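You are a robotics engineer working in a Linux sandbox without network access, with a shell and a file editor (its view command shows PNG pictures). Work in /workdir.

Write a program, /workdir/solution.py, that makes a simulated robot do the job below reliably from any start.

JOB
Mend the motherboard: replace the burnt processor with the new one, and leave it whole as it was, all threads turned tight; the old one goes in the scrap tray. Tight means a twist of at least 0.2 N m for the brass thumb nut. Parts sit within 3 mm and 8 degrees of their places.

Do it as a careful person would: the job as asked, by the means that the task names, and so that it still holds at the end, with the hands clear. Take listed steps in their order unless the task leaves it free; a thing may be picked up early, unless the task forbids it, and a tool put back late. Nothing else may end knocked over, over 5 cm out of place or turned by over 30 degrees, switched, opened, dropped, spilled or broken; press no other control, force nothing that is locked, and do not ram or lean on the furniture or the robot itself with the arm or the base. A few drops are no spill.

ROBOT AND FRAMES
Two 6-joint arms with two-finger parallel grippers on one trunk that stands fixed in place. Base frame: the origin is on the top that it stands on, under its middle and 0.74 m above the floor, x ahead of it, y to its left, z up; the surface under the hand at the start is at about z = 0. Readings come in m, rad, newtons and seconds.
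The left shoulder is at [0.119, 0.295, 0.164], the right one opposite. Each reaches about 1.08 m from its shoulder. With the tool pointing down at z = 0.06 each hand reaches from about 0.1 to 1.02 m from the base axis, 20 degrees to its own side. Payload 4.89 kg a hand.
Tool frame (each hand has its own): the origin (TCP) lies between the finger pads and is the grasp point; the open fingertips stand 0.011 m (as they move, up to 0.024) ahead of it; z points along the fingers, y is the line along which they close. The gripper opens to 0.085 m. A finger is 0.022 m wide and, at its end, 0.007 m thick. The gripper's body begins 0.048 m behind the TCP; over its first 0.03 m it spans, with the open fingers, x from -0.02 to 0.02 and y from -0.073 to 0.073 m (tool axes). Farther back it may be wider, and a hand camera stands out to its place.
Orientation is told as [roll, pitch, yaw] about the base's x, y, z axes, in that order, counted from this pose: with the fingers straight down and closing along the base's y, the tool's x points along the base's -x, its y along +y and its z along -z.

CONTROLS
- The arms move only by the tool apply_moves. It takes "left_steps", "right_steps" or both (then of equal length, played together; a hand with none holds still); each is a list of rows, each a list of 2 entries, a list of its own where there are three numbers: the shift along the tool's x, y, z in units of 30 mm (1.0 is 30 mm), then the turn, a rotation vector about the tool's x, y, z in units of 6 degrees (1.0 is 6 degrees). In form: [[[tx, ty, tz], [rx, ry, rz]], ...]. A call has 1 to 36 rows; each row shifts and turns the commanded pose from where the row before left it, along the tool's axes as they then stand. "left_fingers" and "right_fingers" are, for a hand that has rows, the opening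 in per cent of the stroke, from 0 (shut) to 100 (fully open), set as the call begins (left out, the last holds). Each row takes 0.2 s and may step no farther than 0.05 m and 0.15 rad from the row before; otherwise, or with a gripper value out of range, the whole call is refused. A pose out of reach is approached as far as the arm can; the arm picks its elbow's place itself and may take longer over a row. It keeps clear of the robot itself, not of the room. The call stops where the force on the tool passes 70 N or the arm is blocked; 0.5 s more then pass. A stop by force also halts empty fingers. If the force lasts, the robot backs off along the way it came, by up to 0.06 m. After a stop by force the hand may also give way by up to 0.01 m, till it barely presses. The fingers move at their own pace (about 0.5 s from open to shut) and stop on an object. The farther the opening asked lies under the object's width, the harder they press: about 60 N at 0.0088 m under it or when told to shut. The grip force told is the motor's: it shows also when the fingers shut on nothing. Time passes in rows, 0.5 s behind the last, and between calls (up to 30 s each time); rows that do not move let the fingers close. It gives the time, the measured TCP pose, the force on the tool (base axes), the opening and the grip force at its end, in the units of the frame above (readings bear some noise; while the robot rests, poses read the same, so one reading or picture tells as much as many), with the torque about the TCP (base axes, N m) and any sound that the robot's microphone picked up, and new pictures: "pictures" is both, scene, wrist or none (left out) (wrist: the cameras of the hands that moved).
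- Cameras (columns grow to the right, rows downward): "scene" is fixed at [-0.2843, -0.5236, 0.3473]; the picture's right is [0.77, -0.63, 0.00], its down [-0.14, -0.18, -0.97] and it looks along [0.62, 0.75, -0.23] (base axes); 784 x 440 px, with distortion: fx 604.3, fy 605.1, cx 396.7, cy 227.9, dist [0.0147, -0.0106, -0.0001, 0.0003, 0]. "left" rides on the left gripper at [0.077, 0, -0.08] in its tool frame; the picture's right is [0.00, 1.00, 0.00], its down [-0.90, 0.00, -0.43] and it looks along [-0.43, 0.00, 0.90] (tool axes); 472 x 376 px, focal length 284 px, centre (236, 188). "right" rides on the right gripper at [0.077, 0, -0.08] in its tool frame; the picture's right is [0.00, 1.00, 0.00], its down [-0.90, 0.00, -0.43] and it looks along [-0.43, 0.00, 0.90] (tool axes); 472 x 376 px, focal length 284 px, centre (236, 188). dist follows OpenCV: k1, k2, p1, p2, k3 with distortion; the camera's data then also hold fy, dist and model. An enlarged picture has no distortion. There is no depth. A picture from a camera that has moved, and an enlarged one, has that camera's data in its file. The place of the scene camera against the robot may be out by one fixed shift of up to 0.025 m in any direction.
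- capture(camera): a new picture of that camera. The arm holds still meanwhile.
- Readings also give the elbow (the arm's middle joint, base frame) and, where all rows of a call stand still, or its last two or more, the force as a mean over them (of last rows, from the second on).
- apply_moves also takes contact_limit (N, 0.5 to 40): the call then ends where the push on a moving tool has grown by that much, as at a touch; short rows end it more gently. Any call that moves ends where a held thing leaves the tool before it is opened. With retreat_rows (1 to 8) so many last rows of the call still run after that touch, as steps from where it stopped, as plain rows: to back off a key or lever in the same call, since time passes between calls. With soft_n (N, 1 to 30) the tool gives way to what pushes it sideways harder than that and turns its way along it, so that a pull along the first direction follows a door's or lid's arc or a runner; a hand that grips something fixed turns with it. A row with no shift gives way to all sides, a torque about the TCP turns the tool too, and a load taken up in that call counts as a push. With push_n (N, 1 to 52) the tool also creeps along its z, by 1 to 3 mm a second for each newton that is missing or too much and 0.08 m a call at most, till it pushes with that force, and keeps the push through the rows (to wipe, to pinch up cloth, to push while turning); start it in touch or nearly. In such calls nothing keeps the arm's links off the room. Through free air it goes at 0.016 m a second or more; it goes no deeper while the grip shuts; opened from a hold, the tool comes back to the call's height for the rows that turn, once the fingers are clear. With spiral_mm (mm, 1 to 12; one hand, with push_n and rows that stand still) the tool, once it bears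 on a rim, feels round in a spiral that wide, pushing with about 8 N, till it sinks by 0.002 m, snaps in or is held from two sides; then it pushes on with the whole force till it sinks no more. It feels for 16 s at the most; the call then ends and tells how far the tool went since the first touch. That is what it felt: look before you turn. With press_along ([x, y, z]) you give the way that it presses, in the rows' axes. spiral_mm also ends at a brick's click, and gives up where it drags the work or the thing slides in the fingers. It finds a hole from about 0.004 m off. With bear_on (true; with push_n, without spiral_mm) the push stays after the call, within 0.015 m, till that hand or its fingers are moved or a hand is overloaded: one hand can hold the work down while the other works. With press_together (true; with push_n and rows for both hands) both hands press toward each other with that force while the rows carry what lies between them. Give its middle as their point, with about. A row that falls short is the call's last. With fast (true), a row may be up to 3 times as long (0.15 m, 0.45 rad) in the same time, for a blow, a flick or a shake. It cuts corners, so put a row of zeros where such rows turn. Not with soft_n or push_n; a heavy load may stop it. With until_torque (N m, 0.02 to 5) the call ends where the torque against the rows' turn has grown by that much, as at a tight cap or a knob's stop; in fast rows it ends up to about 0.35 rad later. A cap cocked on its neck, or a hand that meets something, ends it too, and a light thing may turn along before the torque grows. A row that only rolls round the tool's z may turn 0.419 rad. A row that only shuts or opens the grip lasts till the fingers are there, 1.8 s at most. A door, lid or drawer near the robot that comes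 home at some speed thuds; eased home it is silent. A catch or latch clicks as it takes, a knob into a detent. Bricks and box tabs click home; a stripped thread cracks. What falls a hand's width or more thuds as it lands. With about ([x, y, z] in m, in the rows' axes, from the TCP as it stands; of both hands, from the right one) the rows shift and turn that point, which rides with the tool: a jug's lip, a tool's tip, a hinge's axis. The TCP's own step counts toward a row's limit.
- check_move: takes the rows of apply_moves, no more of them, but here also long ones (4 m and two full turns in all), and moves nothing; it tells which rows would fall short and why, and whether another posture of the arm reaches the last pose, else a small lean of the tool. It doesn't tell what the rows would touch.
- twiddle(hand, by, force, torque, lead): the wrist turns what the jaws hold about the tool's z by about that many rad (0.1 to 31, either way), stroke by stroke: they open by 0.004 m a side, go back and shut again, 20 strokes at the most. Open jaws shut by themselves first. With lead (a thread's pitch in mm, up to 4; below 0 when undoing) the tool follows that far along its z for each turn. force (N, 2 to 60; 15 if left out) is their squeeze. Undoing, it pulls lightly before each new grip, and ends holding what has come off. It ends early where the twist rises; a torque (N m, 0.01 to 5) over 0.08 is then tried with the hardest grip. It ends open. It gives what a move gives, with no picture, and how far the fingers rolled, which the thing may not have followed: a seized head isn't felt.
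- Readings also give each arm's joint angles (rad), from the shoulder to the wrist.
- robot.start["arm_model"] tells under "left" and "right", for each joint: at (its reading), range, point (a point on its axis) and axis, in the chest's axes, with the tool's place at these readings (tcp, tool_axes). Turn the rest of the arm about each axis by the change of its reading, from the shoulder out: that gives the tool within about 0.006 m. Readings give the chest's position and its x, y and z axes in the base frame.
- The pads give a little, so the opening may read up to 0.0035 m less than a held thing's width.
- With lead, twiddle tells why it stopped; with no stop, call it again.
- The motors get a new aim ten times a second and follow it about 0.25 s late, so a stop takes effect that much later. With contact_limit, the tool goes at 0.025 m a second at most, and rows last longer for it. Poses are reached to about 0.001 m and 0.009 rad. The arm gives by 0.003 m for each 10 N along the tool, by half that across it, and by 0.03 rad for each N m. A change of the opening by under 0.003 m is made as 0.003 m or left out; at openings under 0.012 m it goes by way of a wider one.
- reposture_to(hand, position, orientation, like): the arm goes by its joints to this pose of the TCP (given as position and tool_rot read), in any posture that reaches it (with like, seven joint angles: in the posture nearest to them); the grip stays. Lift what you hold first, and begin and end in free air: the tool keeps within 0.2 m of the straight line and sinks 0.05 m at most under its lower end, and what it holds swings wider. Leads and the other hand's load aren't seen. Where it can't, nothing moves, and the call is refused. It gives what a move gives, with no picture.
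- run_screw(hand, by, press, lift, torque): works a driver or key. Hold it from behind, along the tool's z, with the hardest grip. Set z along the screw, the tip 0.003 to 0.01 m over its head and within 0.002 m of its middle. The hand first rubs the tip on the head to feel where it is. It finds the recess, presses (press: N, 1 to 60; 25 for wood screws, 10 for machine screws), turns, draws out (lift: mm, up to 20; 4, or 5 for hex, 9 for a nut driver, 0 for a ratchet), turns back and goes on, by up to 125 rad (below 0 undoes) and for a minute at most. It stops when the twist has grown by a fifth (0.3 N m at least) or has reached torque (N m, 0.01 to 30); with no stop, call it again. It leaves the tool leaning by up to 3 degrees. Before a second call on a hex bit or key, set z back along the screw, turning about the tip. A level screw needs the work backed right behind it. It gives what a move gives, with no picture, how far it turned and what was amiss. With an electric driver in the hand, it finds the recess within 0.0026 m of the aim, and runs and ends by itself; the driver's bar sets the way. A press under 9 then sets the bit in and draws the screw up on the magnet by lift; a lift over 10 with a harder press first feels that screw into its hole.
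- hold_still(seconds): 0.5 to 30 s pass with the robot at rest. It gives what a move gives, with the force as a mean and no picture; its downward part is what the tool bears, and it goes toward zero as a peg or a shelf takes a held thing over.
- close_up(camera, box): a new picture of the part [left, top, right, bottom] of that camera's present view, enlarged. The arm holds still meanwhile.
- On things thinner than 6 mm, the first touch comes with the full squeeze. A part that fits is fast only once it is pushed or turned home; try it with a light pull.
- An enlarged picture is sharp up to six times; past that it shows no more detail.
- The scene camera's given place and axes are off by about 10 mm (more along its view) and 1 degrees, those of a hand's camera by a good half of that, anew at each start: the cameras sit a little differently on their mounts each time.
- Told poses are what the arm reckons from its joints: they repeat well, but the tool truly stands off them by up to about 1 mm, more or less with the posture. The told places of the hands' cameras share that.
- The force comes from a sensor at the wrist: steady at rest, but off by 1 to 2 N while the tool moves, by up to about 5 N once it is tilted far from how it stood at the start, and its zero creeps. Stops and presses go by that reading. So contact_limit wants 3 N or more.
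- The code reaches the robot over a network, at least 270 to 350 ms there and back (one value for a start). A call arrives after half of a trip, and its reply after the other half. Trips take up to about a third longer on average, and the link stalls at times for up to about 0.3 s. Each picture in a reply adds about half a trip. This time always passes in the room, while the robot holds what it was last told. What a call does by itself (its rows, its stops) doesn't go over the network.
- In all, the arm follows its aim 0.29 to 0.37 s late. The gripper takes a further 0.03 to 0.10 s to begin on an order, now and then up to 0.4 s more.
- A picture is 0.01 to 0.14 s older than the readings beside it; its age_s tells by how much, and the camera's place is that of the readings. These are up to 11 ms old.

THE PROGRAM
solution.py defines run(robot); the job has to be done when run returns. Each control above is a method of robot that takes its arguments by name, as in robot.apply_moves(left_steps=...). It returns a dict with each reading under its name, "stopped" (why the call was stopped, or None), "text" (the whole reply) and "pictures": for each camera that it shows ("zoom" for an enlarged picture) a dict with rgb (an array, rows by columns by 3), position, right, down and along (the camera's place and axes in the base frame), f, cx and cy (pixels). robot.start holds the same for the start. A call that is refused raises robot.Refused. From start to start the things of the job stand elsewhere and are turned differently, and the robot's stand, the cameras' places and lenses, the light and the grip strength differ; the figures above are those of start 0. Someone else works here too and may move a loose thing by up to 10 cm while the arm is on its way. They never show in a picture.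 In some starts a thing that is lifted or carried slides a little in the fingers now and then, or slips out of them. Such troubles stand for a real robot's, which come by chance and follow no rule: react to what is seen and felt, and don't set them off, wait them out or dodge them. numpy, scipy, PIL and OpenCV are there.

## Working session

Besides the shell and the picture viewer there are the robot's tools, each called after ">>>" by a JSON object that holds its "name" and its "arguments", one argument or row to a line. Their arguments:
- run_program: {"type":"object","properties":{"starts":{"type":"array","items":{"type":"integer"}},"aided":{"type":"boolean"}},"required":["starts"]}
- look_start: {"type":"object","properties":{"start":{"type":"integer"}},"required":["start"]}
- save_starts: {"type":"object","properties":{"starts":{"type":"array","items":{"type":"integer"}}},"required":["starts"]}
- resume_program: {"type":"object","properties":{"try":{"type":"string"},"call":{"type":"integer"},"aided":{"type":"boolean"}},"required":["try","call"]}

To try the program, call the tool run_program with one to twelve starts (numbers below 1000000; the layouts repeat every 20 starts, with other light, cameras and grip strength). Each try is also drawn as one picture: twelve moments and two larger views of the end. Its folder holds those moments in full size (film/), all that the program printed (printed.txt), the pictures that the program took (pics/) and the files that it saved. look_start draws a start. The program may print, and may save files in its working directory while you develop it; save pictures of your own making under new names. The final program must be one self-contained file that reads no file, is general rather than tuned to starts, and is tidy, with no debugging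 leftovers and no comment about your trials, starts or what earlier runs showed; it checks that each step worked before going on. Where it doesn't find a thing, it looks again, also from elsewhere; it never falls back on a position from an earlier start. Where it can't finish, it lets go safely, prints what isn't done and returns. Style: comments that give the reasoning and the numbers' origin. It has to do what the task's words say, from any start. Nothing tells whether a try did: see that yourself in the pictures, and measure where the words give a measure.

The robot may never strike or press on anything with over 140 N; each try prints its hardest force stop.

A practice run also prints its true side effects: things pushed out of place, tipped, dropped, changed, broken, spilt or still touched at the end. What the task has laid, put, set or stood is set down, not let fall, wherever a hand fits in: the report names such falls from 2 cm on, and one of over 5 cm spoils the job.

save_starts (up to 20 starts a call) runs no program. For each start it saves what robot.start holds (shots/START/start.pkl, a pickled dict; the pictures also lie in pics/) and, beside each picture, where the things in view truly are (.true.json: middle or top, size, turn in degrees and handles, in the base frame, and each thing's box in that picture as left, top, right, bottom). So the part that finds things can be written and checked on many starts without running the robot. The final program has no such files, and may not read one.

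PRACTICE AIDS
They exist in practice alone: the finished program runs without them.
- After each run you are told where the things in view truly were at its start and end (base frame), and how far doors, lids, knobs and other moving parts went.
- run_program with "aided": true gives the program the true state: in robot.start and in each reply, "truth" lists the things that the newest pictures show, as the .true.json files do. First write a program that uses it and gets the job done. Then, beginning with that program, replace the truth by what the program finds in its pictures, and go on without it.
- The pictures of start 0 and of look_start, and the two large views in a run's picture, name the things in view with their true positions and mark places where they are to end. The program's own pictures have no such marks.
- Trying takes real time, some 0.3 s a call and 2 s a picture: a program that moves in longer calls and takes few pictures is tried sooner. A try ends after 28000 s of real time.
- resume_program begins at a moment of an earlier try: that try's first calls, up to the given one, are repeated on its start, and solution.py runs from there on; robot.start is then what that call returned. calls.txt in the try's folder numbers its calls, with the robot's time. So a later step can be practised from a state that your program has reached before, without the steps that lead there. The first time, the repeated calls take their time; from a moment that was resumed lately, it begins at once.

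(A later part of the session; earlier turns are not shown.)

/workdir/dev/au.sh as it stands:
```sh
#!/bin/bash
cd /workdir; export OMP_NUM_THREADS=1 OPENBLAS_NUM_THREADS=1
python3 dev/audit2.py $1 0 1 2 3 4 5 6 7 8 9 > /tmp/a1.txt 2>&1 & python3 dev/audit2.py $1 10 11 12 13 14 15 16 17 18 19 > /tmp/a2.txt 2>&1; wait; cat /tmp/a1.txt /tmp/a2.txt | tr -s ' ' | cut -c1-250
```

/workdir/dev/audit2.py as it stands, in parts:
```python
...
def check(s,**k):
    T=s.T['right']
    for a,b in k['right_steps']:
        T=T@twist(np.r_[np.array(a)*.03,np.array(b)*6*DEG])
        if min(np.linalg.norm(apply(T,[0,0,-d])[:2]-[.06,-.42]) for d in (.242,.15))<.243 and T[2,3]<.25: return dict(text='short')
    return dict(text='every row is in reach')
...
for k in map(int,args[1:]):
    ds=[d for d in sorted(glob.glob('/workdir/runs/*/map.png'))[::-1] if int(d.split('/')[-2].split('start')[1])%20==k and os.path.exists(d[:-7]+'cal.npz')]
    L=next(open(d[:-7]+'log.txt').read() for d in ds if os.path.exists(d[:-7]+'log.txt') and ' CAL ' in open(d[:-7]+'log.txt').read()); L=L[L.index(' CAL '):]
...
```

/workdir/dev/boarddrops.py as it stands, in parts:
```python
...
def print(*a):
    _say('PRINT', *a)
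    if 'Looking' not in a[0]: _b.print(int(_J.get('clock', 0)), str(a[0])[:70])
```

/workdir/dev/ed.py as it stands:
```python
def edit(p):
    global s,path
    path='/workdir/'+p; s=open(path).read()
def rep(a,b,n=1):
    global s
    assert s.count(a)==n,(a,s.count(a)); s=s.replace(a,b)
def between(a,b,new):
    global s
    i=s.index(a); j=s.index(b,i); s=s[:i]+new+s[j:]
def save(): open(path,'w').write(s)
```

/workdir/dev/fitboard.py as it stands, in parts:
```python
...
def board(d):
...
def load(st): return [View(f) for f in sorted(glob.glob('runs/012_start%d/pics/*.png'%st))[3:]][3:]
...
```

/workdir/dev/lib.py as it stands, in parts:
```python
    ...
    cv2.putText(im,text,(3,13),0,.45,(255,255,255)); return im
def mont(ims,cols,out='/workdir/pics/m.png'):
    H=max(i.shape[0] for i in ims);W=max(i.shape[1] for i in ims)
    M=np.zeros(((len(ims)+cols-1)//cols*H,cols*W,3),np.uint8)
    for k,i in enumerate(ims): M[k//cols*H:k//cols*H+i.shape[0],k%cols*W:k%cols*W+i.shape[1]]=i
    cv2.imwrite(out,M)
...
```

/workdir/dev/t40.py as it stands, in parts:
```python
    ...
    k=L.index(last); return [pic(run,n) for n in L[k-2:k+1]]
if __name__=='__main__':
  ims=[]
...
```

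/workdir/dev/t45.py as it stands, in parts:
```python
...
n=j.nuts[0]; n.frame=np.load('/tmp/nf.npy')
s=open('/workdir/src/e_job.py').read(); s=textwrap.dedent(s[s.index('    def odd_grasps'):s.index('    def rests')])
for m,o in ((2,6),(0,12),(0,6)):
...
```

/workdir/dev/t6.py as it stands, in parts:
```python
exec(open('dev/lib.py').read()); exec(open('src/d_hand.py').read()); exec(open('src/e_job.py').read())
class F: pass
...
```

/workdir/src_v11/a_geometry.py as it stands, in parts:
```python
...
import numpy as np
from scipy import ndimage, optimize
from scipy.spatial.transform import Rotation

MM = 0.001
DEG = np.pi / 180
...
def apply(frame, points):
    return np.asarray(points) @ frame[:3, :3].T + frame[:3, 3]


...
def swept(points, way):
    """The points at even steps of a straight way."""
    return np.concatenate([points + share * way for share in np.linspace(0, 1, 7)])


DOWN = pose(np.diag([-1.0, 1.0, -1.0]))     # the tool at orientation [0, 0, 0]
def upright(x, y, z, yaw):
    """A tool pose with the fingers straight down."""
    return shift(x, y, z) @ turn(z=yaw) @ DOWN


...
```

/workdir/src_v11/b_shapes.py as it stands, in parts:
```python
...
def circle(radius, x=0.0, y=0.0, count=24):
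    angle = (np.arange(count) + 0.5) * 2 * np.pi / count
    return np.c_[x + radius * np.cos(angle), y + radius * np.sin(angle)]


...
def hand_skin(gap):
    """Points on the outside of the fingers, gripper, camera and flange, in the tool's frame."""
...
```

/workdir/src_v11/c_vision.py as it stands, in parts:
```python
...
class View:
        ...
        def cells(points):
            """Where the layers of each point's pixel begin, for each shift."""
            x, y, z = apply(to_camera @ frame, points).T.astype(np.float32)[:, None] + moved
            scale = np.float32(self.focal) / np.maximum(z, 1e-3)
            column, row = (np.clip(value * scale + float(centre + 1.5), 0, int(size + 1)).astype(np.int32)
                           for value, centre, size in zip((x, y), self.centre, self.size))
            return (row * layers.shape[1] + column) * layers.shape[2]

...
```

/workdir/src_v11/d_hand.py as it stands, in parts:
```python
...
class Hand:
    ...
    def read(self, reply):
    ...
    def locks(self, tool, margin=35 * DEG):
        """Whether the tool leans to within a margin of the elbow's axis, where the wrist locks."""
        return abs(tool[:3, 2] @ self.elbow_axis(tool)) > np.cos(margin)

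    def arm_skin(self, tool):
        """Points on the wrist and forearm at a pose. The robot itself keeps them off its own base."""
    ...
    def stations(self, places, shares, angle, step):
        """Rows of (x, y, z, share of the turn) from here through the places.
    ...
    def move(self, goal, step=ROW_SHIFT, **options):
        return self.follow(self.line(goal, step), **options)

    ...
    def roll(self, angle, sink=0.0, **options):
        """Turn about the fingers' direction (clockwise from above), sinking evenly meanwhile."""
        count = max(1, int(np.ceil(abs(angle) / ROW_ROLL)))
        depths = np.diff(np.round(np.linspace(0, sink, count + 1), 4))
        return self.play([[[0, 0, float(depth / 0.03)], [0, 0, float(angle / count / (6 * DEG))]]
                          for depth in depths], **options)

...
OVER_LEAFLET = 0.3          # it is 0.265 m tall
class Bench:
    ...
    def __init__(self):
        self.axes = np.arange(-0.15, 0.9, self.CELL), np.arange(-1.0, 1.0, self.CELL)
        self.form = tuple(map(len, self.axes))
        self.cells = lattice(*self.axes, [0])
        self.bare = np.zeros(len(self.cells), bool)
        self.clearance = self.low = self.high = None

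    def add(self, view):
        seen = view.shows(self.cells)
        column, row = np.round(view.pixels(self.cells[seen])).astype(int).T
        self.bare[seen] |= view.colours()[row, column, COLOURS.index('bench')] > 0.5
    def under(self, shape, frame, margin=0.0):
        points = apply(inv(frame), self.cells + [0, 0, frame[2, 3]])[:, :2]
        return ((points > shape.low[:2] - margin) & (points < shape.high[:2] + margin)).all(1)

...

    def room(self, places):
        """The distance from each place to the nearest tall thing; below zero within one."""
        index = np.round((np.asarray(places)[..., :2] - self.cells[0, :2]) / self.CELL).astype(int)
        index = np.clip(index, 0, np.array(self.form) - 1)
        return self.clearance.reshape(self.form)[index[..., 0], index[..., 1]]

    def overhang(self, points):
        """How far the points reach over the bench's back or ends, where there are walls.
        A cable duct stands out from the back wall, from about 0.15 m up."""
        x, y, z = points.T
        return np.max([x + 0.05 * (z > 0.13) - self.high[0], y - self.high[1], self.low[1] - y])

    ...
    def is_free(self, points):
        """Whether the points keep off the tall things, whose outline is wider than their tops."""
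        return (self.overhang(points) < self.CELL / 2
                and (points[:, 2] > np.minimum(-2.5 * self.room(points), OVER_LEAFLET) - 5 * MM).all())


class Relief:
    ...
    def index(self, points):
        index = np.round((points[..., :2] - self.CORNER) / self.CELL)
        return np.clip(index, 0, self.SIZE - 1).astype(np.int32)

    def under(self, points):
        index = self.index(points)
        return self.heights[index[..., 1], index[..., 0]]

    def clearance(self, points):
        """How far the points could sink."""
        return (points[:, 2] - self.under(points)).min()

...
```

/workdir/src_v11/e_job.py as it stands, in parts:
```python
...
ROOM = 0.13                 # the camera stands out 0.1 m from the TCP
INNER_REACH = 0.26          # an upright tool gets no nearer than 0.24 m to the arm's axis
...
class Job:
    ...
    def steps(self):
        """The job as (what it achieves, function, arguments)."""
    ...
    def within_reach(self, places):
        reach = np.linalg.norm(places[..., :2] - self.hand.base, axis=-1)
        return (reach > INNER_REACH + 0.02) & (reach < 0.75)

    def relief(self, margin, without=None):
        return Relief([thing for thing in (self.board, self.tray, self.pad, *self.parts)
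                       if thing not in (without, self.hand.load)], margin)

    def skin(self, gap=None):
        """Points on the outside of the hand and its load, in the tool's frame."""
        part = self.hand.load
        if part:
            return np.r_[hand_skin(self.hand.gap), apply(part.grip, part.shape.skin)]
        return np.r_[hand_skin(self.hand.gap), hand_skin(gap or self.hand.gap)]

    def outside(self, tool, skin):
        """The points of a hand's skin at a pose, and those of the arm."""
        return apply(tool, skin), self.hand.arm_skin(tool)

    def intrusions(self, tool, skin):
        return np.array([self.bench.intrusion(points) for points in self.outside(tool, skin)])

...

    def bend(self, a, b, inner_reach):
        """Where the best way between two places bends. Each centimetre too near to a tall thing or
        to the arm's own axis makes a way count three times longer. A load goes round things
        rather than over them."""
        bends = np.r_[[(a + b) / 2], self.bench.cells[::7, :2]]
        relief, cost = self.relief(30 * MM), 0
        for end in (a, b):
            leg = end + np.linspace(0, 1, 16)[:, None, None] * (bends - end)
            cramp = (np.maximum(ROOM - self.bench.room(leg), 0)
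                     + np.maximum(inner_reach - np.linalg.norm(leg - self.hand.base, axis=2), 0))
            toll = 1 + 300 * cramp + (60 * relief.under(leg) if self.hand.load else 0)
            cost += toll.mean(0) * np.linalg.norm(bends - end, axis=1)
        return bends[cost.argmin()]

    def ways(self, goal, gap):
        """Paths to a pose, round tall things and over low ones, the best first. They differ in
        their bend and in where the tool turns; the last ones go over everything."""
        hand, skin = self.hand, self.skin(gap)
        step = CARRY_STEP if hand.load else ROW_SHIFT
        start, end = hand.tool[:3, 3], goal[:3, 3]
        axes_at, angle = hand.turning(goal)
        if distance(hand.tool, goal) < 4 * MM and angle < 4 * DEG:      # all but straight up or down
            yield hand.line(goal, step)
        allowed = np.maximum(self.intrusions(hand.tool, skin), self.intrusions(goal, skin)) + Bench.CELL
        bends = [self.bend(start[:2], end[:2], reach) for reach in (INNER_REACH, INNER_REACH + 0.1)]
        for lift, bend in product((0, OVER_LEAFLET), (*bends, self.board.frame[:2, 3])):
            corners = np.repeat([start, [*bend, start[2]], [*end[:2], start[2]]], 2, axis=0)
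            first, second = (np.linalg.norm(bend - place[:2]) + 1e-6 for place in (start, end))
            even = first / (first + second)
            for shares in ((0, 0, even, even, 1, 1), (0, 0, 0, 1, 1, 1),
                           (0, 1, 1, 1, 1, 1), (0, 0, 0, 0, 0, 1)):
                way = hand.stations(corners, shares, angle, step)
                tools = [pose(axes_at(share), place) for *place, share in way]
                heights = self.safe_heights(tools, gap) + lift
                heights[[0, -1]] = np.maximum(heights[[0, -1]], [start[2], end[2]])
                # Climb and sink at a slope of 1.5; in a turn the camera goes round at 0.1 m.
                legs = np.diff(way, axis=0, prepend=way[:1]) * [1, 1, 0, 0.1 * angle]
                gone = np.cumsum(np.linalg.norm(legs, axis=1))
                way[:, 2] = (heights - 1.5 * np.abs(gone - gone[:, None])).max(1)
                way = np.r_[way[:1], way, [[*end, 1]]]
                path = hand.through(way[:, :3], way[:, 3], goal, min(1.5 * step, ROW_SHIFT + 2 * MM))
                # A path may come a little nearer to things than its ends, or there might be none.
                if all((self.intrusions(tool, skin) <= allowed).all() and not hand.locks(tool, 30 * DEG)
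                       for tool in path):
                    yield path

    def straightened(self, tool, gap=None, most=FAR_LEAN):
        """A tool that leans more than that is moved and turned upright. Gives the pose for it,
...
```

```bash
cd /workdir && cat dev/audit.py; ls runs | grep -E "start(1|6|7|21|26|27|46|101|106|107|121|126|127|161|166|167|401|406|407|421|426|427|441|446|447)$" | tr '\n' ' '; ls runs/*/map.png | wc -l
```

```text
"""whole job on a fake robot with each layout's map; least true clearance on every travel"""
exec(open('/workdir/dev/state.py').read())
import re
def find(views,shape,guess,*a,**k): return Fit(guess,1,1)
def find_all(*a,**k): return []
def refine(views,shape,guess,*a,**k): return Fit(guess,1,1)
def as_seen(v,s,f): return s
R.capture=lambda s,**k: dict(pictures={'right':s.start['pictures']['right']},text='')
R.close_up=lambda s,**k: dict(pictures={'zoom':s.start['pictures']['right']},text='')
R.twiddle=lambda s,**k: dict(s.rep,stopped=None,text='torque asked for')
def dense(shape):
    out=[]
    for (n,o),h in zip(shape.solids,shape.hulls):
        g=lattice(*map(np.linspace,h.min(0)[:2],h.max(0)[:2],(np.ptp(h,axis=0)[:2]//.003+2).astype(int)),[h[:,2].min()]); out+=[h,g[(g@n.T<o+1e-4).all(1)]]
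    return np.concatenate(out)
def dense_hand(gap):
    i,t=gap/2/MM,tip_lead(gap)/MM
    f=np.r_[lattice(span(11,2.2),i+np.arange(0,8,2.5),[t]),lattice(span(12,3),i+np.arange(0,14,3),[t-30]),lattice(span(19,3),i+np.arange(0,31,3),[t-45]),lattice(span(20,4),np.arange(0,74,4),[-48])]
    cam=np.array([[x,y,-84+(x-56)*18/42] for y in span(24,4) for x in np.arange(56,99,3)])
    return np.r_[f,f*[1,-1,1],cam]*MM
_f=Hand.follow; worst={}
_t=Job.travel
def travel(self,g,gap=None):
    J['on']=1; r=_t(self,g,gap); J['on']=0
    if not r: print('   no way',six(g@DOWN))
    return r
Job.travel=travel; J={}
def follow(self,path,gap=None,**o):
    if J.get('on'):
        j=J['j']; rel=j.relief(0); pts=dense_hand(gap or self.gap)
        if self.load: pts=np.r_[pts,apply(self.load.grip,dense(self.load.shape))]
        prev=self.tool
        for P in path:
            d=inv(prev)@P
            if distance(prev,P)>.002 or np.linalg.norm(rotation_vector(d))>.02:
                for s in (.25,.5,.75,1):
                    T=prev@twist(s*np.r_[d[:3,3],rotation_vector(d)]); c=rel.clearance(apply(T,pts)); n=self.load.name if self.load else 'empty'
                    worst[n]=min(worst.get(n,1),c)
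            prev=P
    return _f(self,path,gap,**o)
Hand.follow=follow
for k in map(int,sys.argv[1:]):
    for d in sorted(glob.glob('/workdir/runs/*/log.txt'))[::-1]:
        run=d.split('/')[-2]
        if int(run.split('start')[1])%20==k and os.path.exists(d[:-7]+'map.png') and ' CAL ' in open(d).read(): break
    L=open(d).read(); L=L[L.index(' CAL '):]
    tray,pad=[F(*list(map(float,a.split()))[:2],0,float(b.split()[2])) for a,b in re.findall(r'find pic \d+ \[([^\]]*)\]\[([^\]]*)\]',L)[:2]]
    j=J['j']=job(run,tray,pad); worst.clear(); j.eye.bench_chroma=np.zeros(2)
    try:
        for _,f,*a in j.steps()[1:]: f(*a)
    except Trouble as e: print(e)
    print(k,run,{n.split()[0]:round(c*1e3) for n,c in worst.items()},flush=True)
002_start1 012_start7 015_start1 015_start6 015_start7 016_start6 021_start21 027_start46 028_start46 029_start101 040_start106 040_start107 041_start121 042_start126 042_start127 043_start401 043_start406 049_start421 049_start427 050_start427 053_start427 055_start427 056_start427 057_start427 058_start427 059_start441 059_start446 060_start161 060_start166 060_start167 061_start166 062_start166 063_start166 95
```

```bash
cd /workdir && cat > /tmp/p1.py <<'EOF'
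exec(open('dev/ed.py').read())
edit('src/a_geometry.py')
rep("from scipy import ndimage, optimize\n", "from scipy import ndimage, optimize\nfrom scipy.sparse.csgraph import dijkstra\nfrom scipy.spatial import KDTree\n")
save()
edit('src/d_hand.py')
rep("""        self.clearance = self.low = self.high = None
""","""        self.clearance = self.low = self.high = None
        self.tree = KDTree(self.cells[:, :2])
        # A way goes from cell to cell in steps of up to a knight's move.
        self.links = self.tree.sparse_distance_matrix(self.tree, 2.3 * self.CELL, output_type='coo_matrix')
""")
rep("""    def overhang(self, points):""","""    def cheapest_way(self, a, b, tolls):
        \"\"\"The bends of the way between two places along which the cells' tolls add up least.\"\"\"
        *way, last = self.tree.query([a[:2], b[:2]])[1]
        _, onward = dijkstra(self.links.multiply(tolls), indices=last, return_predecessors=True)
        while way[-1] != last:
            way.append(onward[way[-1]])
        return cv2.approxPolyDP(np.float32(self.tree.data[way]), self.CELL, False)[1:-1, 0]

    def overhang(self, points):""")
save()
edit('src/e_job.py')
between("    def bend(self, a, b, inner_reach):","    def ways(self, goal, gap):",'''    def bends(self, a, b, inner_reach):
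        """Where the best way between two places bends. Each centimetre too near to a tall thing makes
        a way count three times longer; the arm's inner reach gives less. A load goes round things
        rather than over them."""
        bench = self.bench
        reach = np.linalg.norm(bench.cells[:, :2] - self.hand.base, axis=1)
        cramp = np.maximum(ROOM - bench.clearance, 0) + 5 * np.maximum(inner_reach - reach, 0)
        climb = self.relief(30 * MM).under(bench.cells) if self.hand.load else 0
        return bench.cheapest_way(a, b, 1 + 300 * cramp + 60 * climb)

''')
between("        bends = [self.bend(","                way = hand.stations(corners",'''        routes = [self.bends(start, end, reach) for reach in (INNER_REACH, INNER_REACH + 0.1)]
        for lift, bends in product((0, OVER_LEAFLET), (*routes, [self.board.frame[:2, 3]])):
            corners = np.repeat([[x, y, start[2]] for x, y, *_ in (start, *bends, end)], 2, axis=0)
            even = np.cumsum(np.linalg.norm(np.diff(corners, axis=0, prepend=[start]), axis=1) + 1e-9)
            sudden = [np.arange(len(corners)) > k for k in range(0, len(corners), 2)]
            for shares in (even / even[-1], *sudden):
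''')
rep("""their bend and in where""","""their bends and in where""")
save()
EOF
python3 /tmp/p1.py && sed -i 's/for d in (.242,.15))/for d in (.242,.2))/' dev/audit2.py && time dev/au.sh 2
```

```text
0 060_start160 clear 12/32 rows [543, 460] 3s
0 059_start440 clear 12/32 rows [540, 444] 3s
1 060_start161 clear 12/31 rows [599, 523] 3s
1 059_start441 clear 12/33 rows [572, 471] 3s
 no way [164.6 -44.1 62.7] [-11.8 -11.8 -89.3]
2 060_start162 clear 12/27 rows [648, 470] 5s
 no way [164.9 -44.1 62.7] [-11.8 -11.8 -89.4]
 no way [ 437. -515. 36.7] [ -7.7 -13.7 -58.5]
 no way [ 477. -515. 36.7] [ -7.7 -13.7 -58.5]
 no way [364.3 261.4 36.7] [ -1.8 -14.9 -13.7]
 no way [ 517. -495. 36.7] [ -7.7 -13.7 -58.5]
 no way [ 547. -455. 36.7] [ -7.7 -13.7 -58.5]
 no way [ 517. -535. 36.7] [ -7.7 -13.7 -58.5]
 no way [327. 145. 36.7] [ -7.7 -13.7 -58.5]
 no way [327. 105. 36.7] [ -7.7 -13.7 -58.5]
no way to put the new processor down
2 059_start442 clear 12/27 rows [218, 193] 17s
3 060_start163 clear 12/34 rows [552, 374] 3s
3 059_start443 clear 12/34 rows [538, 365] 3s
4 060_start164 clear 12/34 rows [539, 426] 3s
4 049_start424 clear 12/34 rows [537, 416] 3s
 no way [ 13.1 -181.2 69.8] [ -9.9 -12.8 -74.9]
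Looking for the new processor.
Traceback (most recent call last):
 File "/workdir/dev/audit2.py", line 25, in <module>
 for _,f,*a in j.steps()[1:]: f(*a)
 ~^^^^
 File "<string>", line 2080, in put_on
 File "<string>", line 1700, in persist
 File "<string>", line 2067, in attempt
 File "<string>", line 1583, in pick
 File "<string>", line 1356, in locate
 File "<string>", line 1294, in inspect
 File "<string>", line 720, in find_anyhow
ValueError: max() iterable argument is empty
10 060_start170 clear 12/30 rows [542, 479] 3s
10 059_start450 clear 12/34 rows [543, 475] 3s
11 060_start171 clear 12/34 rows [561, 408] 3s
11 059_start451 clear 12/34 rows [546, 369] 3s
12 049_start432 clear 12/34 rows [551, 431] 3s
12 017_start12 clear 12/34 rows [547, 431] 3s
13 059_start453 clear 12/35 rows [515, 351] 3s
13 043_start413 clear 12/35 rows [514, 340] 3s
14 049_start434 clear 12/34 rows [538, 394] 3s
14 035_start234 clear 12/34 rows [528, 401] 3s
15 049_start435 clear 12/34 rows [567, 464] 3s
15 035_start295 clear 12/34 rows [578, 487] 3s
16 059_start456 clear 12/34 rows [564, 430] 3s
16 049_start436 clear 12/34 rows [562, 412] 3s
17 049_start437 clear 12/34 rows [533, 373] 3s
17 043_start417 clear 12/34 rows [533, 366] 3s
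18 059_start458 clear 12/29 rows [640, 465] 3s
18 043_start418 clear 12/32 rows [606, 392] 3s
19 049_start439 clear 12/34 rows [534, 370] 3s
19 021_start19 clear 12/34 rows [534, 375] 2s
real	0m56.781s
user	1m44.555s
sys	0m0.781s
```

```bash
cd /workdir && cat > /tmp/d1.py <<'EOF'
import sys
sys.argv=['x','0']
exec(open('/workdir/dev/audit2.py').read())
def setup(k,i):
    ds=[d for d in sorted(glob.glob('/workdir/runs/*/map.png'))[::-1] if int(d.split('/')[-2].split('start')[1])%20==k and os.path.exists(d[:-7]+'cal.npz')]
    L=next(open(d[:-7]+'log.txt').read() for d in ds if os.path.exists(d[:-7]+'log.txt') and ' CAL ' in open(d[:-7]+'log.txt').read()); L=L[L.index(' CAL '):]
    tray,pad=[F(*list(map(float,a.split()))[:2],0,float(b.split()[2])) for a,b in re.findall(r'find pic \d+ \[([^\]]*)\]\[([^\]]*)\]',L)[:2]]
    run=ds[i].split('/')[-2]; j=J['j']=job(run,tray,pad); j.eye.bench_chroma=np.zeros(2); return j
if __name__=='__main__':
  for k,i in ((2,1),(5,0)):
    j=setup(k,i)
    _tt=Job.travel
    def tr(self,g,gap=None):
        st=self.hand.tool.copy()
        r=_tt(self,g,gap)
        if not r:
            print('from',six(st@DOWN),'now',six(self.hand.tool@DOWN),'to',six(g@DOWN), self.hand.load and self.hand.load.name)
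            for reach in (.26,.36): print(self.bends(self.hand.tool[:3,3],g[:3,3],reach))
            print('straight',[six(s@DOWN) for e in (self.hand.tool,g) for s in self.straightened(e,None,5*DEG)])
            sk=self.skin(); print(self.intrusions(self.hand.tool,sk),self.intrusions(g,sk))
            for p in self.ways(g,None): print(len(p),max(P[2,3] for P in p),min(np.linalg.norm(apply(T,[0,0,-d])[:2]-[.06,-.42]) for d in (.242,.2) for T in p))
            raise SystemExit
        return r
    Job.travel=tr
    try:
        for _,f,*a in j.steps()[1:]: f(*a)
    except SystemExit: pass
    Job.travel=_tt
EOF
python3 /tmp/d1.py
```

```text
   no way [164.9 -44.1  62.7] [-11.8 -11.8 -89.4]
from [  24.1 -197.9   46.7] [ -7.7 -13.7 -58.5] now [  24.1 -197.9   46.7] [ -7.7 -13.7 -58.5] to [164.9 -44.1  62.7] [-11.8 -11.8 -89.4] new processor
[[ 0.03 -0.16]
 [ 0.08 -0.16]
 [ 0.13 -0.12]
 [ 0.16 -0.07]]
[[ 0.02 -0.09]
 [ 0.05 -0.06]
 [ 0.15 -0.06]]
straight ['[164.9 -44.1  77.4] [  0.    0.  -89.9]']
[-0.01  0.02] [-0.02 -0.02]
   no way [  13.1 -181.2   69.8] [ -9.9 -12.8 -74.9]
from [  82.9 -111.8  138.9] [-9.2 34.2 29.1] now [  82.9 -111.8  138.9] [-0. -0. 30.] to [  13.1 -181.2   69.8] [ -9.9 -12.8 -74.9] None
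[[ 0.09 -0.15]
 [ 0.02 -0.16]]
[[ 0.04 -0.13]]
straight []
[-0.02 -0.02] [-0.01 -0.02]
```

```bash
cd /workdir && cat > /tmp/p2.py <<'EOF'
exec(open('dev/ed.py').read())
edit('src/d_hand.py')
rep("""        self.tree = KDTree(self.cells[:, :2])
        # A way goes from cell to cell in steps of up to a knight's move.
        self.links = self.tree.sparse_distance_matrix(self.tree, 2.3 * self.CELL, output_type='coo_matrix')
""","")
between("    def room(self, places):","    def overhang(self, points):",'''    def index(self, places):
        """The number of the cell at each place."""
        index = np.round((np.asarray(places)[..., :2] - self.cells[0, :2]) / self.CELL).astype(int)
        return np.ravel_multi_index((index[..., 0], index[..., 1]), self.form, mode='clip')

    def room(self, places):
        """The distance from each place to the nearest tall thing; below zero within one."""
        return self.clearance[self.index(places)]

    def simple_way(self, a, b, tolls):
        """The way with one bend along which the cells' tolls add up least."""
        bends, cost = np.r_[[(a + b) / 2], self.cells[::7, :2]], 0
        for end in (a, b):
            leg = np.linspace(end, bends, 16)
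            cost += tolls[self.index(leg)].mean(0) * np.linalg.norm(bends - end, axis=1)
        return a, bends[cost.argmin()], b

    def winding_way(self, a, b, tolls):
        """The same with any number of bends. It is sought from cell to cell, in up to knight's moves."""
        tree, way, last = KDTree(self.cells), [self.index(a)], self.index(b)
        moves = tree.sparse_distance_matrix(tree, 2.3 * self.CELL, output_type='coo_matrix')
        _, onward = dijkstra(moves.multiply(tolls), indices=last, return_predecessors=True)
        while way[-1] != last:
            way.append(onward[way[-1]])
        return a, *cv2.approxPolyDP(np.float32(self.cells[way, :2]), self.CELL, False)[1:-1, 0], b

''')
save()
edit('src/e_job.py')
between("    def bends(self, a, b, inner_reach):","    def ways(self, goal, gap):",'''    def routes(self, a, b):
        """The corners of ways between two places. Each centimetre too near to a tall thing or to the
        arm's own axis makes a way count three times longer. A load goes round things rather than
        over them. The last way is for a narrow pass, where only the arm's reach does not give."""
        bench = self.bench
        inside = INNER_REACH - np.linalg.norm(bench.cells[:, :2] - self.hand.base, axis=1)
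        tolls = 1 + 300 * np.maximum(ROOM - bench.clearance, 0)
        if self.hand.load:
            tolls += 60 * self.relief(30 * MM).under(bench.cells)
        for berth in (0, 0.1):
            yield bench.simple_way(a, b, tolls + 300 * np.maximum(inside + berth, 0))
        yield a, self.board.frame[:2, 3], b
        yield bench.winding_way(a, b, tolls + 1500 * np.maximum(inside, 0))

''')
between("        routes = [self.bends(","            even = np.cumsum(",'''        for lift, route in product((0, OVER_LEAFLET), self.routes(start[:2], end[:2])):
            corners = np.repeat([[*place, start[2]] for place in route], 2, axis=0)
''')
rep("their bends and in where","their route and in where")
rep("""            sudden = [np.arange(len(corners)) > k for k in range(0, len(corners), 2)]
""","""            sudden = [np.arange(len(corners)) > 2 * k for k in np.roll(range(len(route)), -1)]
""")
save()
EOF
python3 /tmp/p2.py && time dev/au.sh 2
```

```text
0 060_start160 clear 12/34 rows [549, 399] 3s
0 059_start440 clear 12/34 rows [548, 398] 3s
1 060_start161 clear 12/33 rows [567, 469] 4s
1 059_start441 clear 12/31 rows [560, 445] 4s
2 060_start162 clear 12/34 rows [650, 347] 4s - 0.45 [16 -4]>[16 -5]
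2 059_start442 clear 12/34 rows [650, 349] 4s - 0.45 [16 -4]>[16 -5]
3 060_start163 clear 12/30 rows [551, 338] 3s
3 059_start443 clear 12/30 rows [545, 338] 3s
4 060_start164 clear 12/34 rows [549, 381] 3s
4 049_start424 clear 12/34 rows [549, 375] 3s
5 060_start165 clear 12/34 rows [657, 419] 5s - 0.45 [16 -4]>[16 -5]
5 059_start445 clear 12/34 rows [683, 413] 4s
 no way [164.8 49.3 132.2] [ 0. -0. 90.1]
 no way [164.8 49.3 132.2] [ 0. -0. 90.1]
 no way [164.8 49.3 132.2] [ 0. -0. 90.1]
 no way [164.8 49.3 132.2] [ 0. -0. 90.1]
 no way [164.8 49.3 132.2] [ 0. -0. 90.1]
 no way [164.8 49.3 132.2] [ 0. -0. 90.1]
 no way [164.8 49.3 132.2] [ 0. -0. 90.1]
 no way [164.8 49.3 132.2] [ 0. -0. 90.1]
the clamp bar does not get to its place
6 060_start166 clear 12/30 rows [357, 377] 15s second 0.43 [16 10]>[ 45 -37] - 0.44 [ 45 -37]>[16 5] heat 0.44 [16 5]>[ 33 -50] - 0.38 [ 33 -50]>[ 25 -22] heat 0.44 [ 33 -50]>[16 5]
 no way [ 560. -370. 51.] [ 0. 0. 89.9]
 no way [ 550. -410. 51.] [ 0. 0. 89.9]
6 059_start446 clear 12/28 rows [605, 528] 9s second 0.43 [16 10]>[ 45 -37] - 0.44 [ 45 -37]>[16 5] clamp 0.45 [16 5]>[ 33 -50] - 0.40 [ 33 -50]>[16 5] - 0.38 [ 47 -47]>[ 25 -22] clamp 0.45 [ 33 -50]>[16 5] second 0.43 [ 45 -37]>[16 10]
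7 060_start167 clear 12/31 rows [612, 398] 4s
 no way [ 0.3 -196.4 69.8] [-19. 5.9 144.1]
Looking for the new processor.
Traceback (most recent call last):
 File "/workdir/dev/audit2.py", line 25, in <module>
 for _,f,*a in j.steps()[1:]: f(*a)
 ~^^^^
 File "<string>", line 2092, in put_on
 File "<string>", line 1712, in persist
 File "<string>", line 2079, in attempt
 File "<string>", line 1595, in pick
 File "<string>", line 1365, in locate
 File "<string>", line 1303, in inspect
 File "<string>", line 720, in find_anyhow
ValueError: max() iterable argument is empty
10 060_start170 clear 12/34 rows [543, 402] 3s
10 059_start450 clear 12/30 rows [541, 404] 3s
11 060_start171 clear 12/35 rows [564, 376] 3s
11 059_start451 clear 12/35 rows [548, 337] 3s
12 049_start432 clear 12/35 rows [552, 395] 3s
12 017_start12 clear 12/34 rows [551, 391] 3s
13 059_start453 clear 12/35 rows [535, 325] 3s
13 043_start413 clear 12/35 rows [537, 332] 3s
14 049_start434 clear 12/34 rows [550, 349] 3s
14 035_start234 clear 12/30 rows [553, 346] 3s
15 049_start435 clear 12/33 rows [564, 424] 3s
15 035_start295 clear 12/33 rows [565, 428] 3s
16 059_start456 clear 12/28 rows [566, 402] 3s
16 049_start436 clear 12/28 rows [565, 388] 3s
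17 049_start437 clear 12/34 rows [536, 328] 3s
17 043_start417 clear 12/34 rows [536, 329] 3s
18 059_start458 clear 12/34 rows [648, 418] 4s
18 043_start418 clear 12/34 rows [621, 358] 4s
19 049_start439 clear 12/34 rows [548, 333] 3s
19 021_start19 clear 12/34 rows [548, 340] 3s
real	1m15.031s
user	2m9.817s
sys	0m10.283s
```

```bash
cd /workdir && cat > /tmp/d2.py <<'EOF'
__name__='x'
exec(open('/tmp/d1.py').read())
def draw(j,routes=()):
    b=j.bench; S=7
    c=b.clearance.reshape(b.form); im=np.zeros(b.form+(3,),np.uint8)
    im[c<0]=(60,60,60); im[c>0]=(150,170,200); im[c>.073]=(190,210,230); im[c>.13]=(255,255,255)
    h=j.relief(0).under(b.cells).reshape(b.form); im[h>0]=(80,180,80)
    im=cv2.resize(im,None,fx=S,fy=S,interpolation=cv2.INTER_NEAREST)
    P=lambda p:(int((p[1]+1.005)*100*S),int((p[0]+.155)*100*S))
    cv2.circle(im,P((.06,-.42)),int(24.3*S),(0,0,255))
    for r,col in zip(routes,((255,0,0),(255,128,0),(0,128,128),(255,0,255))): cv2.polylines(im,[np.array([P(p) for p in r])],False,col,2)
    for x in np.arange(0,.8,.1): cv2.putText(im,'%.1f'%x,(15*S,P((x,0))[1]),0,.4,(0,255,255))
    for y in np.arange(-.8,.6,.1): cv2.putText(im,'%.1f'%y,(P((0,y))[0],30),0,.4,(0,255,255))
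    return im[:95*S,15*S:160*S]
j=setup(6,0); a=draw(j,j.routes(np.array([.165,.05]),np.array([.45,-.37])))
j=setup(7,1); b=draw(j,j.routes(np.array([.165,.05]),np.array([.0,-.196])))
cv2.imwrite('/workdir/pics/m.png',np.r_[a,b])
EOF
python3 /tmp/d2.py
```

```text
(no output)
```

View /workdir/pics/m.png

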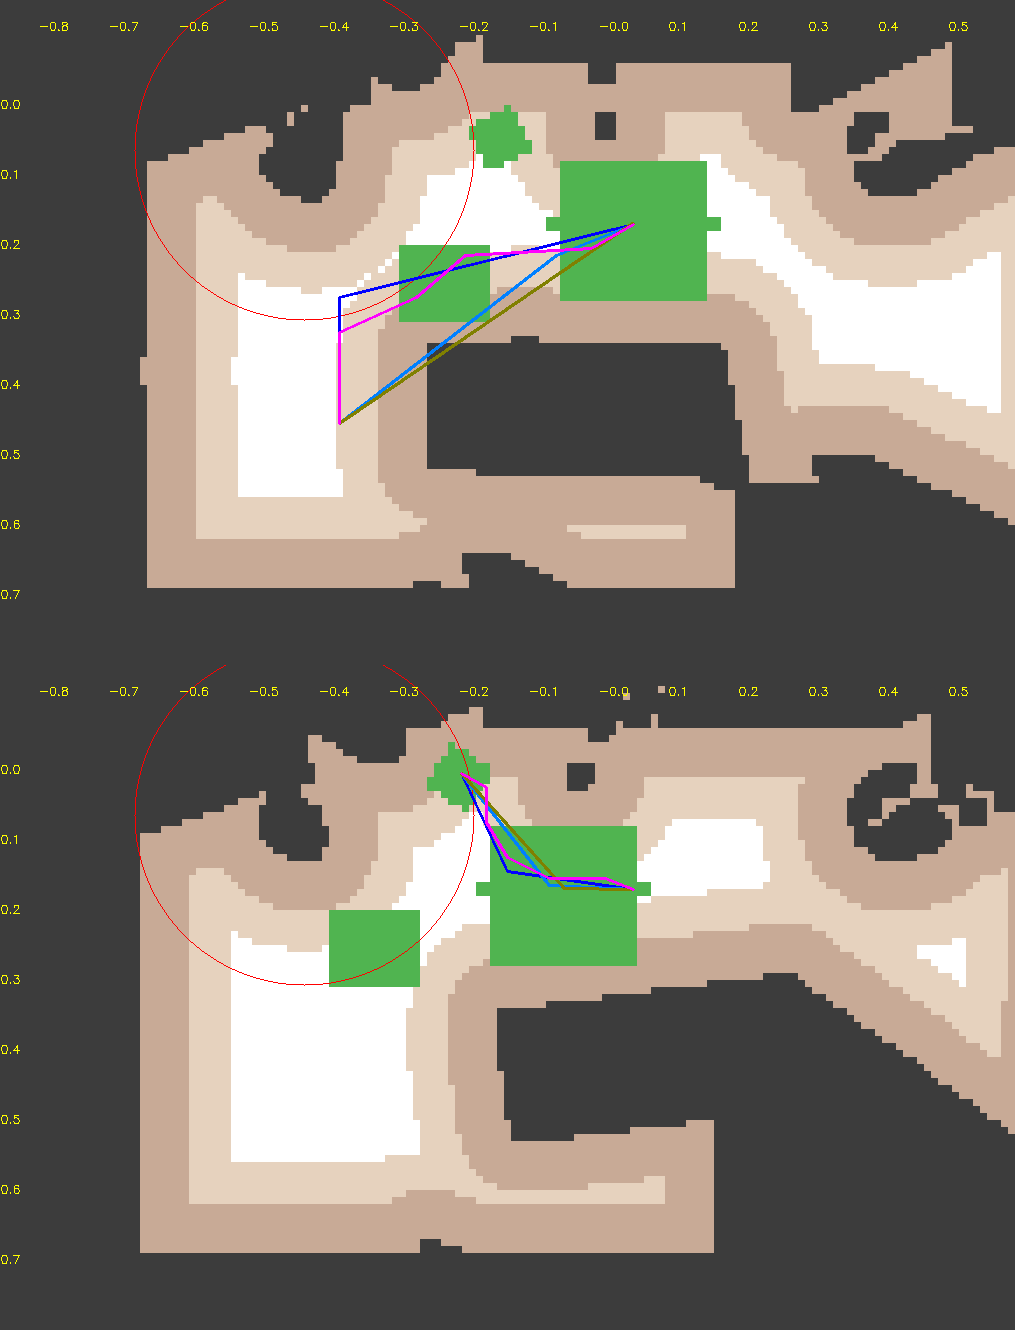

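```bash
cd /workdir && grep -n "def hand_skin" -B22 -A22 src/b_shapes.py; cat > /tmp/d3.py <<'EOF'
__name__='x'
exec(open('/tmp/d1.py').read())
for i in (0,1):
  j=setup(6,i)
  route=list(j.routes(np.array([.165,.05]),np.array([.45,-.37])))[-1]
  pts=np.concatenate([np.linspace(a,b,12) for a,b in zip(route,route[1:])])
  for gap,z in ((.026,.06),(.05,.07)):
    sk=hand_skin(gap)
    for yaw in range(-180,180,30):
        T=[upright(*p,z,yaw*DEG) for p in pts]
        fr=lambda P:(P[:,2]-np.minimum(-2.5*j.bench.room(P),.3)).min()
        print(i,gap,yaw,np.max([j.intrusions(t,sk) for t in T],0),'free by %.3f %.3f'%(min(fr(apply(t,sk)) for t in T),min(fr(j.hand.arm_skin(t)) for t in T)))
EOF
python3 /tmp/d3.py; grep -i leaflet runs/060_start166/*.txt | head -3; python3 - <<'EOF'
import json,glob
for k in range(20):
    for f in sorted(glob.glob('/workdir/shots/%d/pics/*.true.json'%k)):
        d=json.load(open(f)); 
        L=[t for t in (d if isinstance(d,list) else d.get('things',[])) if 'leaf' in str(t.get('name'))]
        if L: print(k,{a:b for a,b in L[0].items() if a!='box'}); break
EOF
```

```text
311-    """The pink pad on which the new processor waits."""
312-    shape = Shape(5)
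313-    shape.solid(box(35, 35), 0, 3)
314-    shape.solid(box(20, 20), 3, 22)
315-    shape.edge(box(35, 35), 3)
316-    shape.paint('pink', along(box(30, 30), 12)[0], 3)
317-    shape.surround('pink', box(42, 42), 3, 16)
318-    return shape.finished()
319-
320-
321-def finger_solids(gap):
322-    """The fingers and their links in the tool's frame, a little oversize."""
323-    inner, tip = gap / 2 / MM, tip_lead(gap) / MM
324-    solids = []
325-    for side in (-1, 1):
326-        for width, y0, y1, z in ((12, inner - 0.3, inner + 10, tip + 1),
327-                                 (16, inner + 5, inner + 60, tip - 12),
328-                                 (20, max(0.8 * inner, 7), 70, tip - 51)):
329-            solids.append(prism(rectangle(-width, width, *sorted((side * y0, side * y1))), -60, z))
330-    return solids
331-
332-
333:def hand_skin(gap):
334-    """Points on the outside of the fingers, gripper, camera and flange, in the tool's frame."""
335-    inner, tip = gap / 2 / MM, tip_lead(gap) / MM
336-    finger = np.r_[lattice(span(11, 5.5), inner + np.array([0, 3.7, 7.5]), [tip]),
337-                   lattice([-11, 11], [inner, inner + 8], tip - np.array([6, 12, 20])),
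338-                   lattice([-12, 0, 12], [inner, inner + 13], [tip - 30]),
339-                   lattice(span(19, 9.5), inner + np.array([0, 15, 30]), [tip - 45]),
340-                   lattice(span(20, 10), np.arange(0, 74, 12), [-48])]
341-    camera = np.array([[x, y, z] for y in span(24, 12)
342-                       for x, z in ((56, -84), (70, -78), (84, -72), (98, -66), (110, -92))])
343-    rings = [np.c_[circle(radius, count=20), np.full(20, z)]
344-             for radius, z in ((40, -78), (40, -130), (48, -190))]
345-    return np.concatenate([finger, finger * [1, -1, 1], camera, *rings]) * MM
0 0.026 -180 [ 0.03 -0.02] free by 0.051 0.246
0 0.026 -150 [ 0.04 -0.02] free by 0.051 0.246
0 0.026 -120 [ 0.03 -0.02] free by 0.076 0.246
0 0.026 -90 [ 0.01 -0.02] free by 0.083 0.246
0 0.026 -60 [ 0.01 -0.02] free by 0.083 0.246
0 0.026 -30 [ 0.01 -0.02] free by 0.083 0.246
0 0.026 0 [-0.014 -0.02 ] free by 0.164 0.246
0 0.026 30 [-0.02 -0.02] free by 0.182 0.246
0 0.026 60 [-0.02 -0.02] free by 0.160 0.246
0 0.026 90 [ 0.01 -0.02] free by 0.083 0.246
0 0.026 120 [ 0.01 -0.02] free by 0.083 0.246
0 0.026 150 [ 0.01 -0.02] free by 0.083 0.246
0 0.05 -180 [ 0.03 -0.02] free by 0.061 0.239
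0 0.05 -150 [ 0.04 -0.02] free by 0.061 0.239
0 0.05 -120 [ 0.03 -0.02] free by 0.086 0.239
0 0.05 -90 [ 0.01 -0.02] free by 0.093 0.239
0 0.05 -60 [ 0.01 -0.02] free by 0.093 0.239
0 0.05 -30 [ 0.01 -0.02] free by 0.093 0.239
0 0.05 0 [-0.014 -0.02 ] free by 0.165 0.239
0 0.05 30 [-0.02 -0.02] free by 0.190 0.239
0 0.05 60 [-0.02 -0.02] free by 0.161 0.239
0 0.05 90 [ 0.01 -0.02] free by 0.093 0.239
0 0.05 120 [ 0.01 -0.02] free by 0.093 0.239
0 0.05 150 [ 0.01 -0.02] free by 0.093 0.239
1 0.026 -180 [ 0.03 -0.02] free by 0.051 0.246
1 0.026 -150 [ 0.04 -0.02] free by 0.051 0.246
1 0.026 -120 [ 0.03 -0.02] free by 0.076 0.246
1 0.026 -90 [ 0.01 -0.02] free by 0.083 0.246
1 0.026 -60 [ 0.01 -0.02] free by 0.083 0.246
1 0.026 -30 [ 0.01 -0.02] free by 0.083 0.246
1 0.026 0 [-0.014 -0.02 ] free by 0.164 0.246
1 0.026 30 [-0.02 -0.02] free by 0.182 0.246
1 0.026 60 [-0.02 -0.02] free by 0.160 0.246
1 0.026 90 [ 0.01 -0.02] free by 0.083 0.246
1 0.026 120 [ 0.01 -0.02] free by 0.083 0.246
1 0.026 150 [ 0.01 -0.02] free by 0.083 0.246
1 0.05 -180 [ 0.03 -0.02] free by 0.061 0.239
1 0.05 -150 [ 0.04 -0.02] free by 0.061 0.239
1 0.05 -120 [ 0.03 -0.02] free by 0.086 0.239
1 0.05 -90 [ 0.01 -0.02] free by 0.093 0.239
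1 0.05 -60 [ 0.01 -0.02] free by 0.093 0.239
1 0.05 -30 [ 0.01 -0.02] free by 0.093 0.239
1 0.05 0 [-0.014 -0.02 ] free by 0.165 0.239
1 0.05 30 [-0.02 -0.02] free by 0.190 0.239
1 0.05 60 [-0.02 -0.02] free by 0.161 0.239
1 0.05 90 [ 0.01 -0.02] free by 0.093 0.239
1 0.05 120 [ 0.01 -0.02] free by 0.093 0.239
1 0.05 150 [ 0.01 -0.02] free by 0.093 0.239
0 {'name': 'cooler leaflet', 'centre': [0.414, 0.262, 0.133], 'size': [0.42, 0.193, 0.265], 'yaw': -86.0, 'tilt': 0, 'foot_top_z': [0.0, 0.265]}
1 {'name': 'cooler leaflet', 'centre': [0.421, 0.094, 0.133], 'size': [0.42, 0.193, 0.265], 'yaw': -97.0, 'tilt': 0, 'foot_top_z': [0.0, 0.265]}
2 {'name': 'cooler leaflet', 'centre': [0.497, -0.058, 0.133], 'size': [0.42, 0.193, 0.265], 'yaw': -110.0, 'tilt': 0, 'foot_top_z': [0.0, 0.265]}
3 {'name': 'cooler leaflet', 'centre': [0.506, -0.055, 0.133], 'size': [0.42, 0.193, 0.265], 'yaw': -100.0, 'tilt': 0, 'foot_top_z': [0.0, 0.265]}
4 {'name': 'cooler leaflet', 'centre': [0.454, 0.13, 0.133], 'size': [0.42, 0.193, 0.265], 'yaw': -86.0, 'tilt': 0, 'foot_top_z': [0.0, 0.265]}
5 {'name': 'cooler leaflet', 'centre': [0.468, -0.057, 0.133], 'size': [0.42, 0.193, 0.265], 'yaw': -96.0, 'tilt': 0, 'foot_top_z': [0.0, 0.265]}
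6 {'name': 'cooler leaflet', 'centre': [0.423, -0.035, 0.133], 'size': [0.42, 0.193, 0.265], 'yaw': -90.0, 'tilt': 0, 'foot_top_z': [0.0, 0.265]}
7 {'name': 'cooler leaflet', 'centre': [0.405, 0.067, 0.133], 'size': [0.42, 0.193, 0.265], 'yaw': -82.0, 'tilt': 0, 'foot_top_z': [0.0, 0.265]}
8 {'name': 'cooler leaflet', 'centre': [0.499, -0.038, 0.133], 'size': [0.42, 0.193, 0.265], 'yaw': -76.0, 'tilt': 0, 'foot_top_z': [0.0, 0.265]}
9 {'name': 'cooler leaflet', 'centre': [0.486, 0.268, 0.133], 'size': [0.42, 0.193, 0.265], 'yaw': -99.0, 'tilt': 0, 'foot_top_z': [0.0, 0.265]}
10 {'name': 'cooler leaflet', 'centre': [0.387, 0.16, 0.133], 'size': [0.42, 0.193, 0.265], 'yaw': -88.0, 'tilt': 0, 'foot_top_z': [0.0, 0.265]}
11 {'name': 'cooler leaflet', 'centre': [0.51, -0.023, 0.133], 'size': [0.42, 0.193, 0.265], 'yaw': -107.0, 'tilt': 0, 'foot_top_z': [0.0, 0.265]}
12 {'name': 'cooler leaflet', 'centre': [0.398, 0.162, 0.133], 'size': [0.42, 0.193, 0.265], 'yaw': -97.0, 'tilt': 0, 'foot_top_z': [0.0, 0.265]}
13 {'name': 'cooler leaflet', 'centre': [0.51, 0.042, 0.133], 'size': [0.42, 0.193, 0.265], 'yaw': -85.0, 'tilt': 0, 'foot_top_z': [0.0, 0.265]}
14 {'name': 'cooler leaflet', 'centre': [0.484, 0.078, 0.133], 'size': [0.42, 0.193, 0.265], 'yaw': -78.0, 'tilt': 0, 'foot_top_z': [0.0, 0.265]}
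15 {'name': 'cooler leaflet', 'centre': [0.497, 0.076, 0.133], 'size': [0.42, 0.193, 0.265], 'yaw': -106.0, 'tilt': 0, 'foot_top_z': [0.0, 0.265]}
16 {'name': 'cooler leaflet', 'centre': [0.488, 0.101, 0.133], 'size': [0.42, 0.193, 0.265], 'yaw': -102.0, 'tilt': 0, 'foot_top_z': [0.0, 0.265]}
17 {'name': 'cooler leaflet', 'centre': [0.496, 0.034, 0.133], 'size': [0.42, 0.193, 0.265], 'yaw': -95.0, 'tilt': 0, 'foot_top_z': [0.0, 0.265]}
18 {'name': 'cooler leaflet', 'centre': [0.452, -0.032, 0.133], 'size': [0.42, 0.193, 0.265], 'yaw': -81.0, 'tilt': 0, 'foot_top_z': [0.0, 0.265]}
19 {'name': 'cooler leaflet', 'centre': [0.499, 0.067, 0.133], 'size': [0.42, 0.193, 0.265], 'yaw': -77.0, 'tilt': 0, 'foot_top_z': [0.0, 0.265]}
```

```bash
cd /workdir && cat > /tmp/p3.py <<'EOF'
exec(open('dev/ed.py').read())
edit('src/e_job.py')
rep('''the last ones go over everything."""
''','''the last ones go over everything."""
        def has_room(tool):
            """A path may come a little nearer to things than its ends, or there might be none.
            Where the arm's reach leaves no choice, it may pass well over the leaflet's foot."""
            return ((self.intrusions(tool, skin) <= allowed).all()
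                    or not self.within_reach(tool[:3, 3])
                    and self.bench.is_free(np.concatenate(self.outside(tool, skin)) - 0.04 * Z))

''')
between("                # A path may come a little nearer","                    yield path",'''                if all(has_room(tool) and not hand.locks(tool, 30 * DEG) for tool in path):
''')
save()
EOF
python3 /tmp/p3.py; grep -n "def is_free" -A5 src/d_hand.py
```

```text
281:    def is_free(self, points):
282-        """Whether the points keep off the tall things, whose outline is wider than their tops."""
283-        return (self.overhang(points) < self.CELL / 2
284-                and (points[:, 2] > np.minimum(-2.5 * self.room(points), OVER_LEAFLET) - 5 * MM).all())
285-
286-
```

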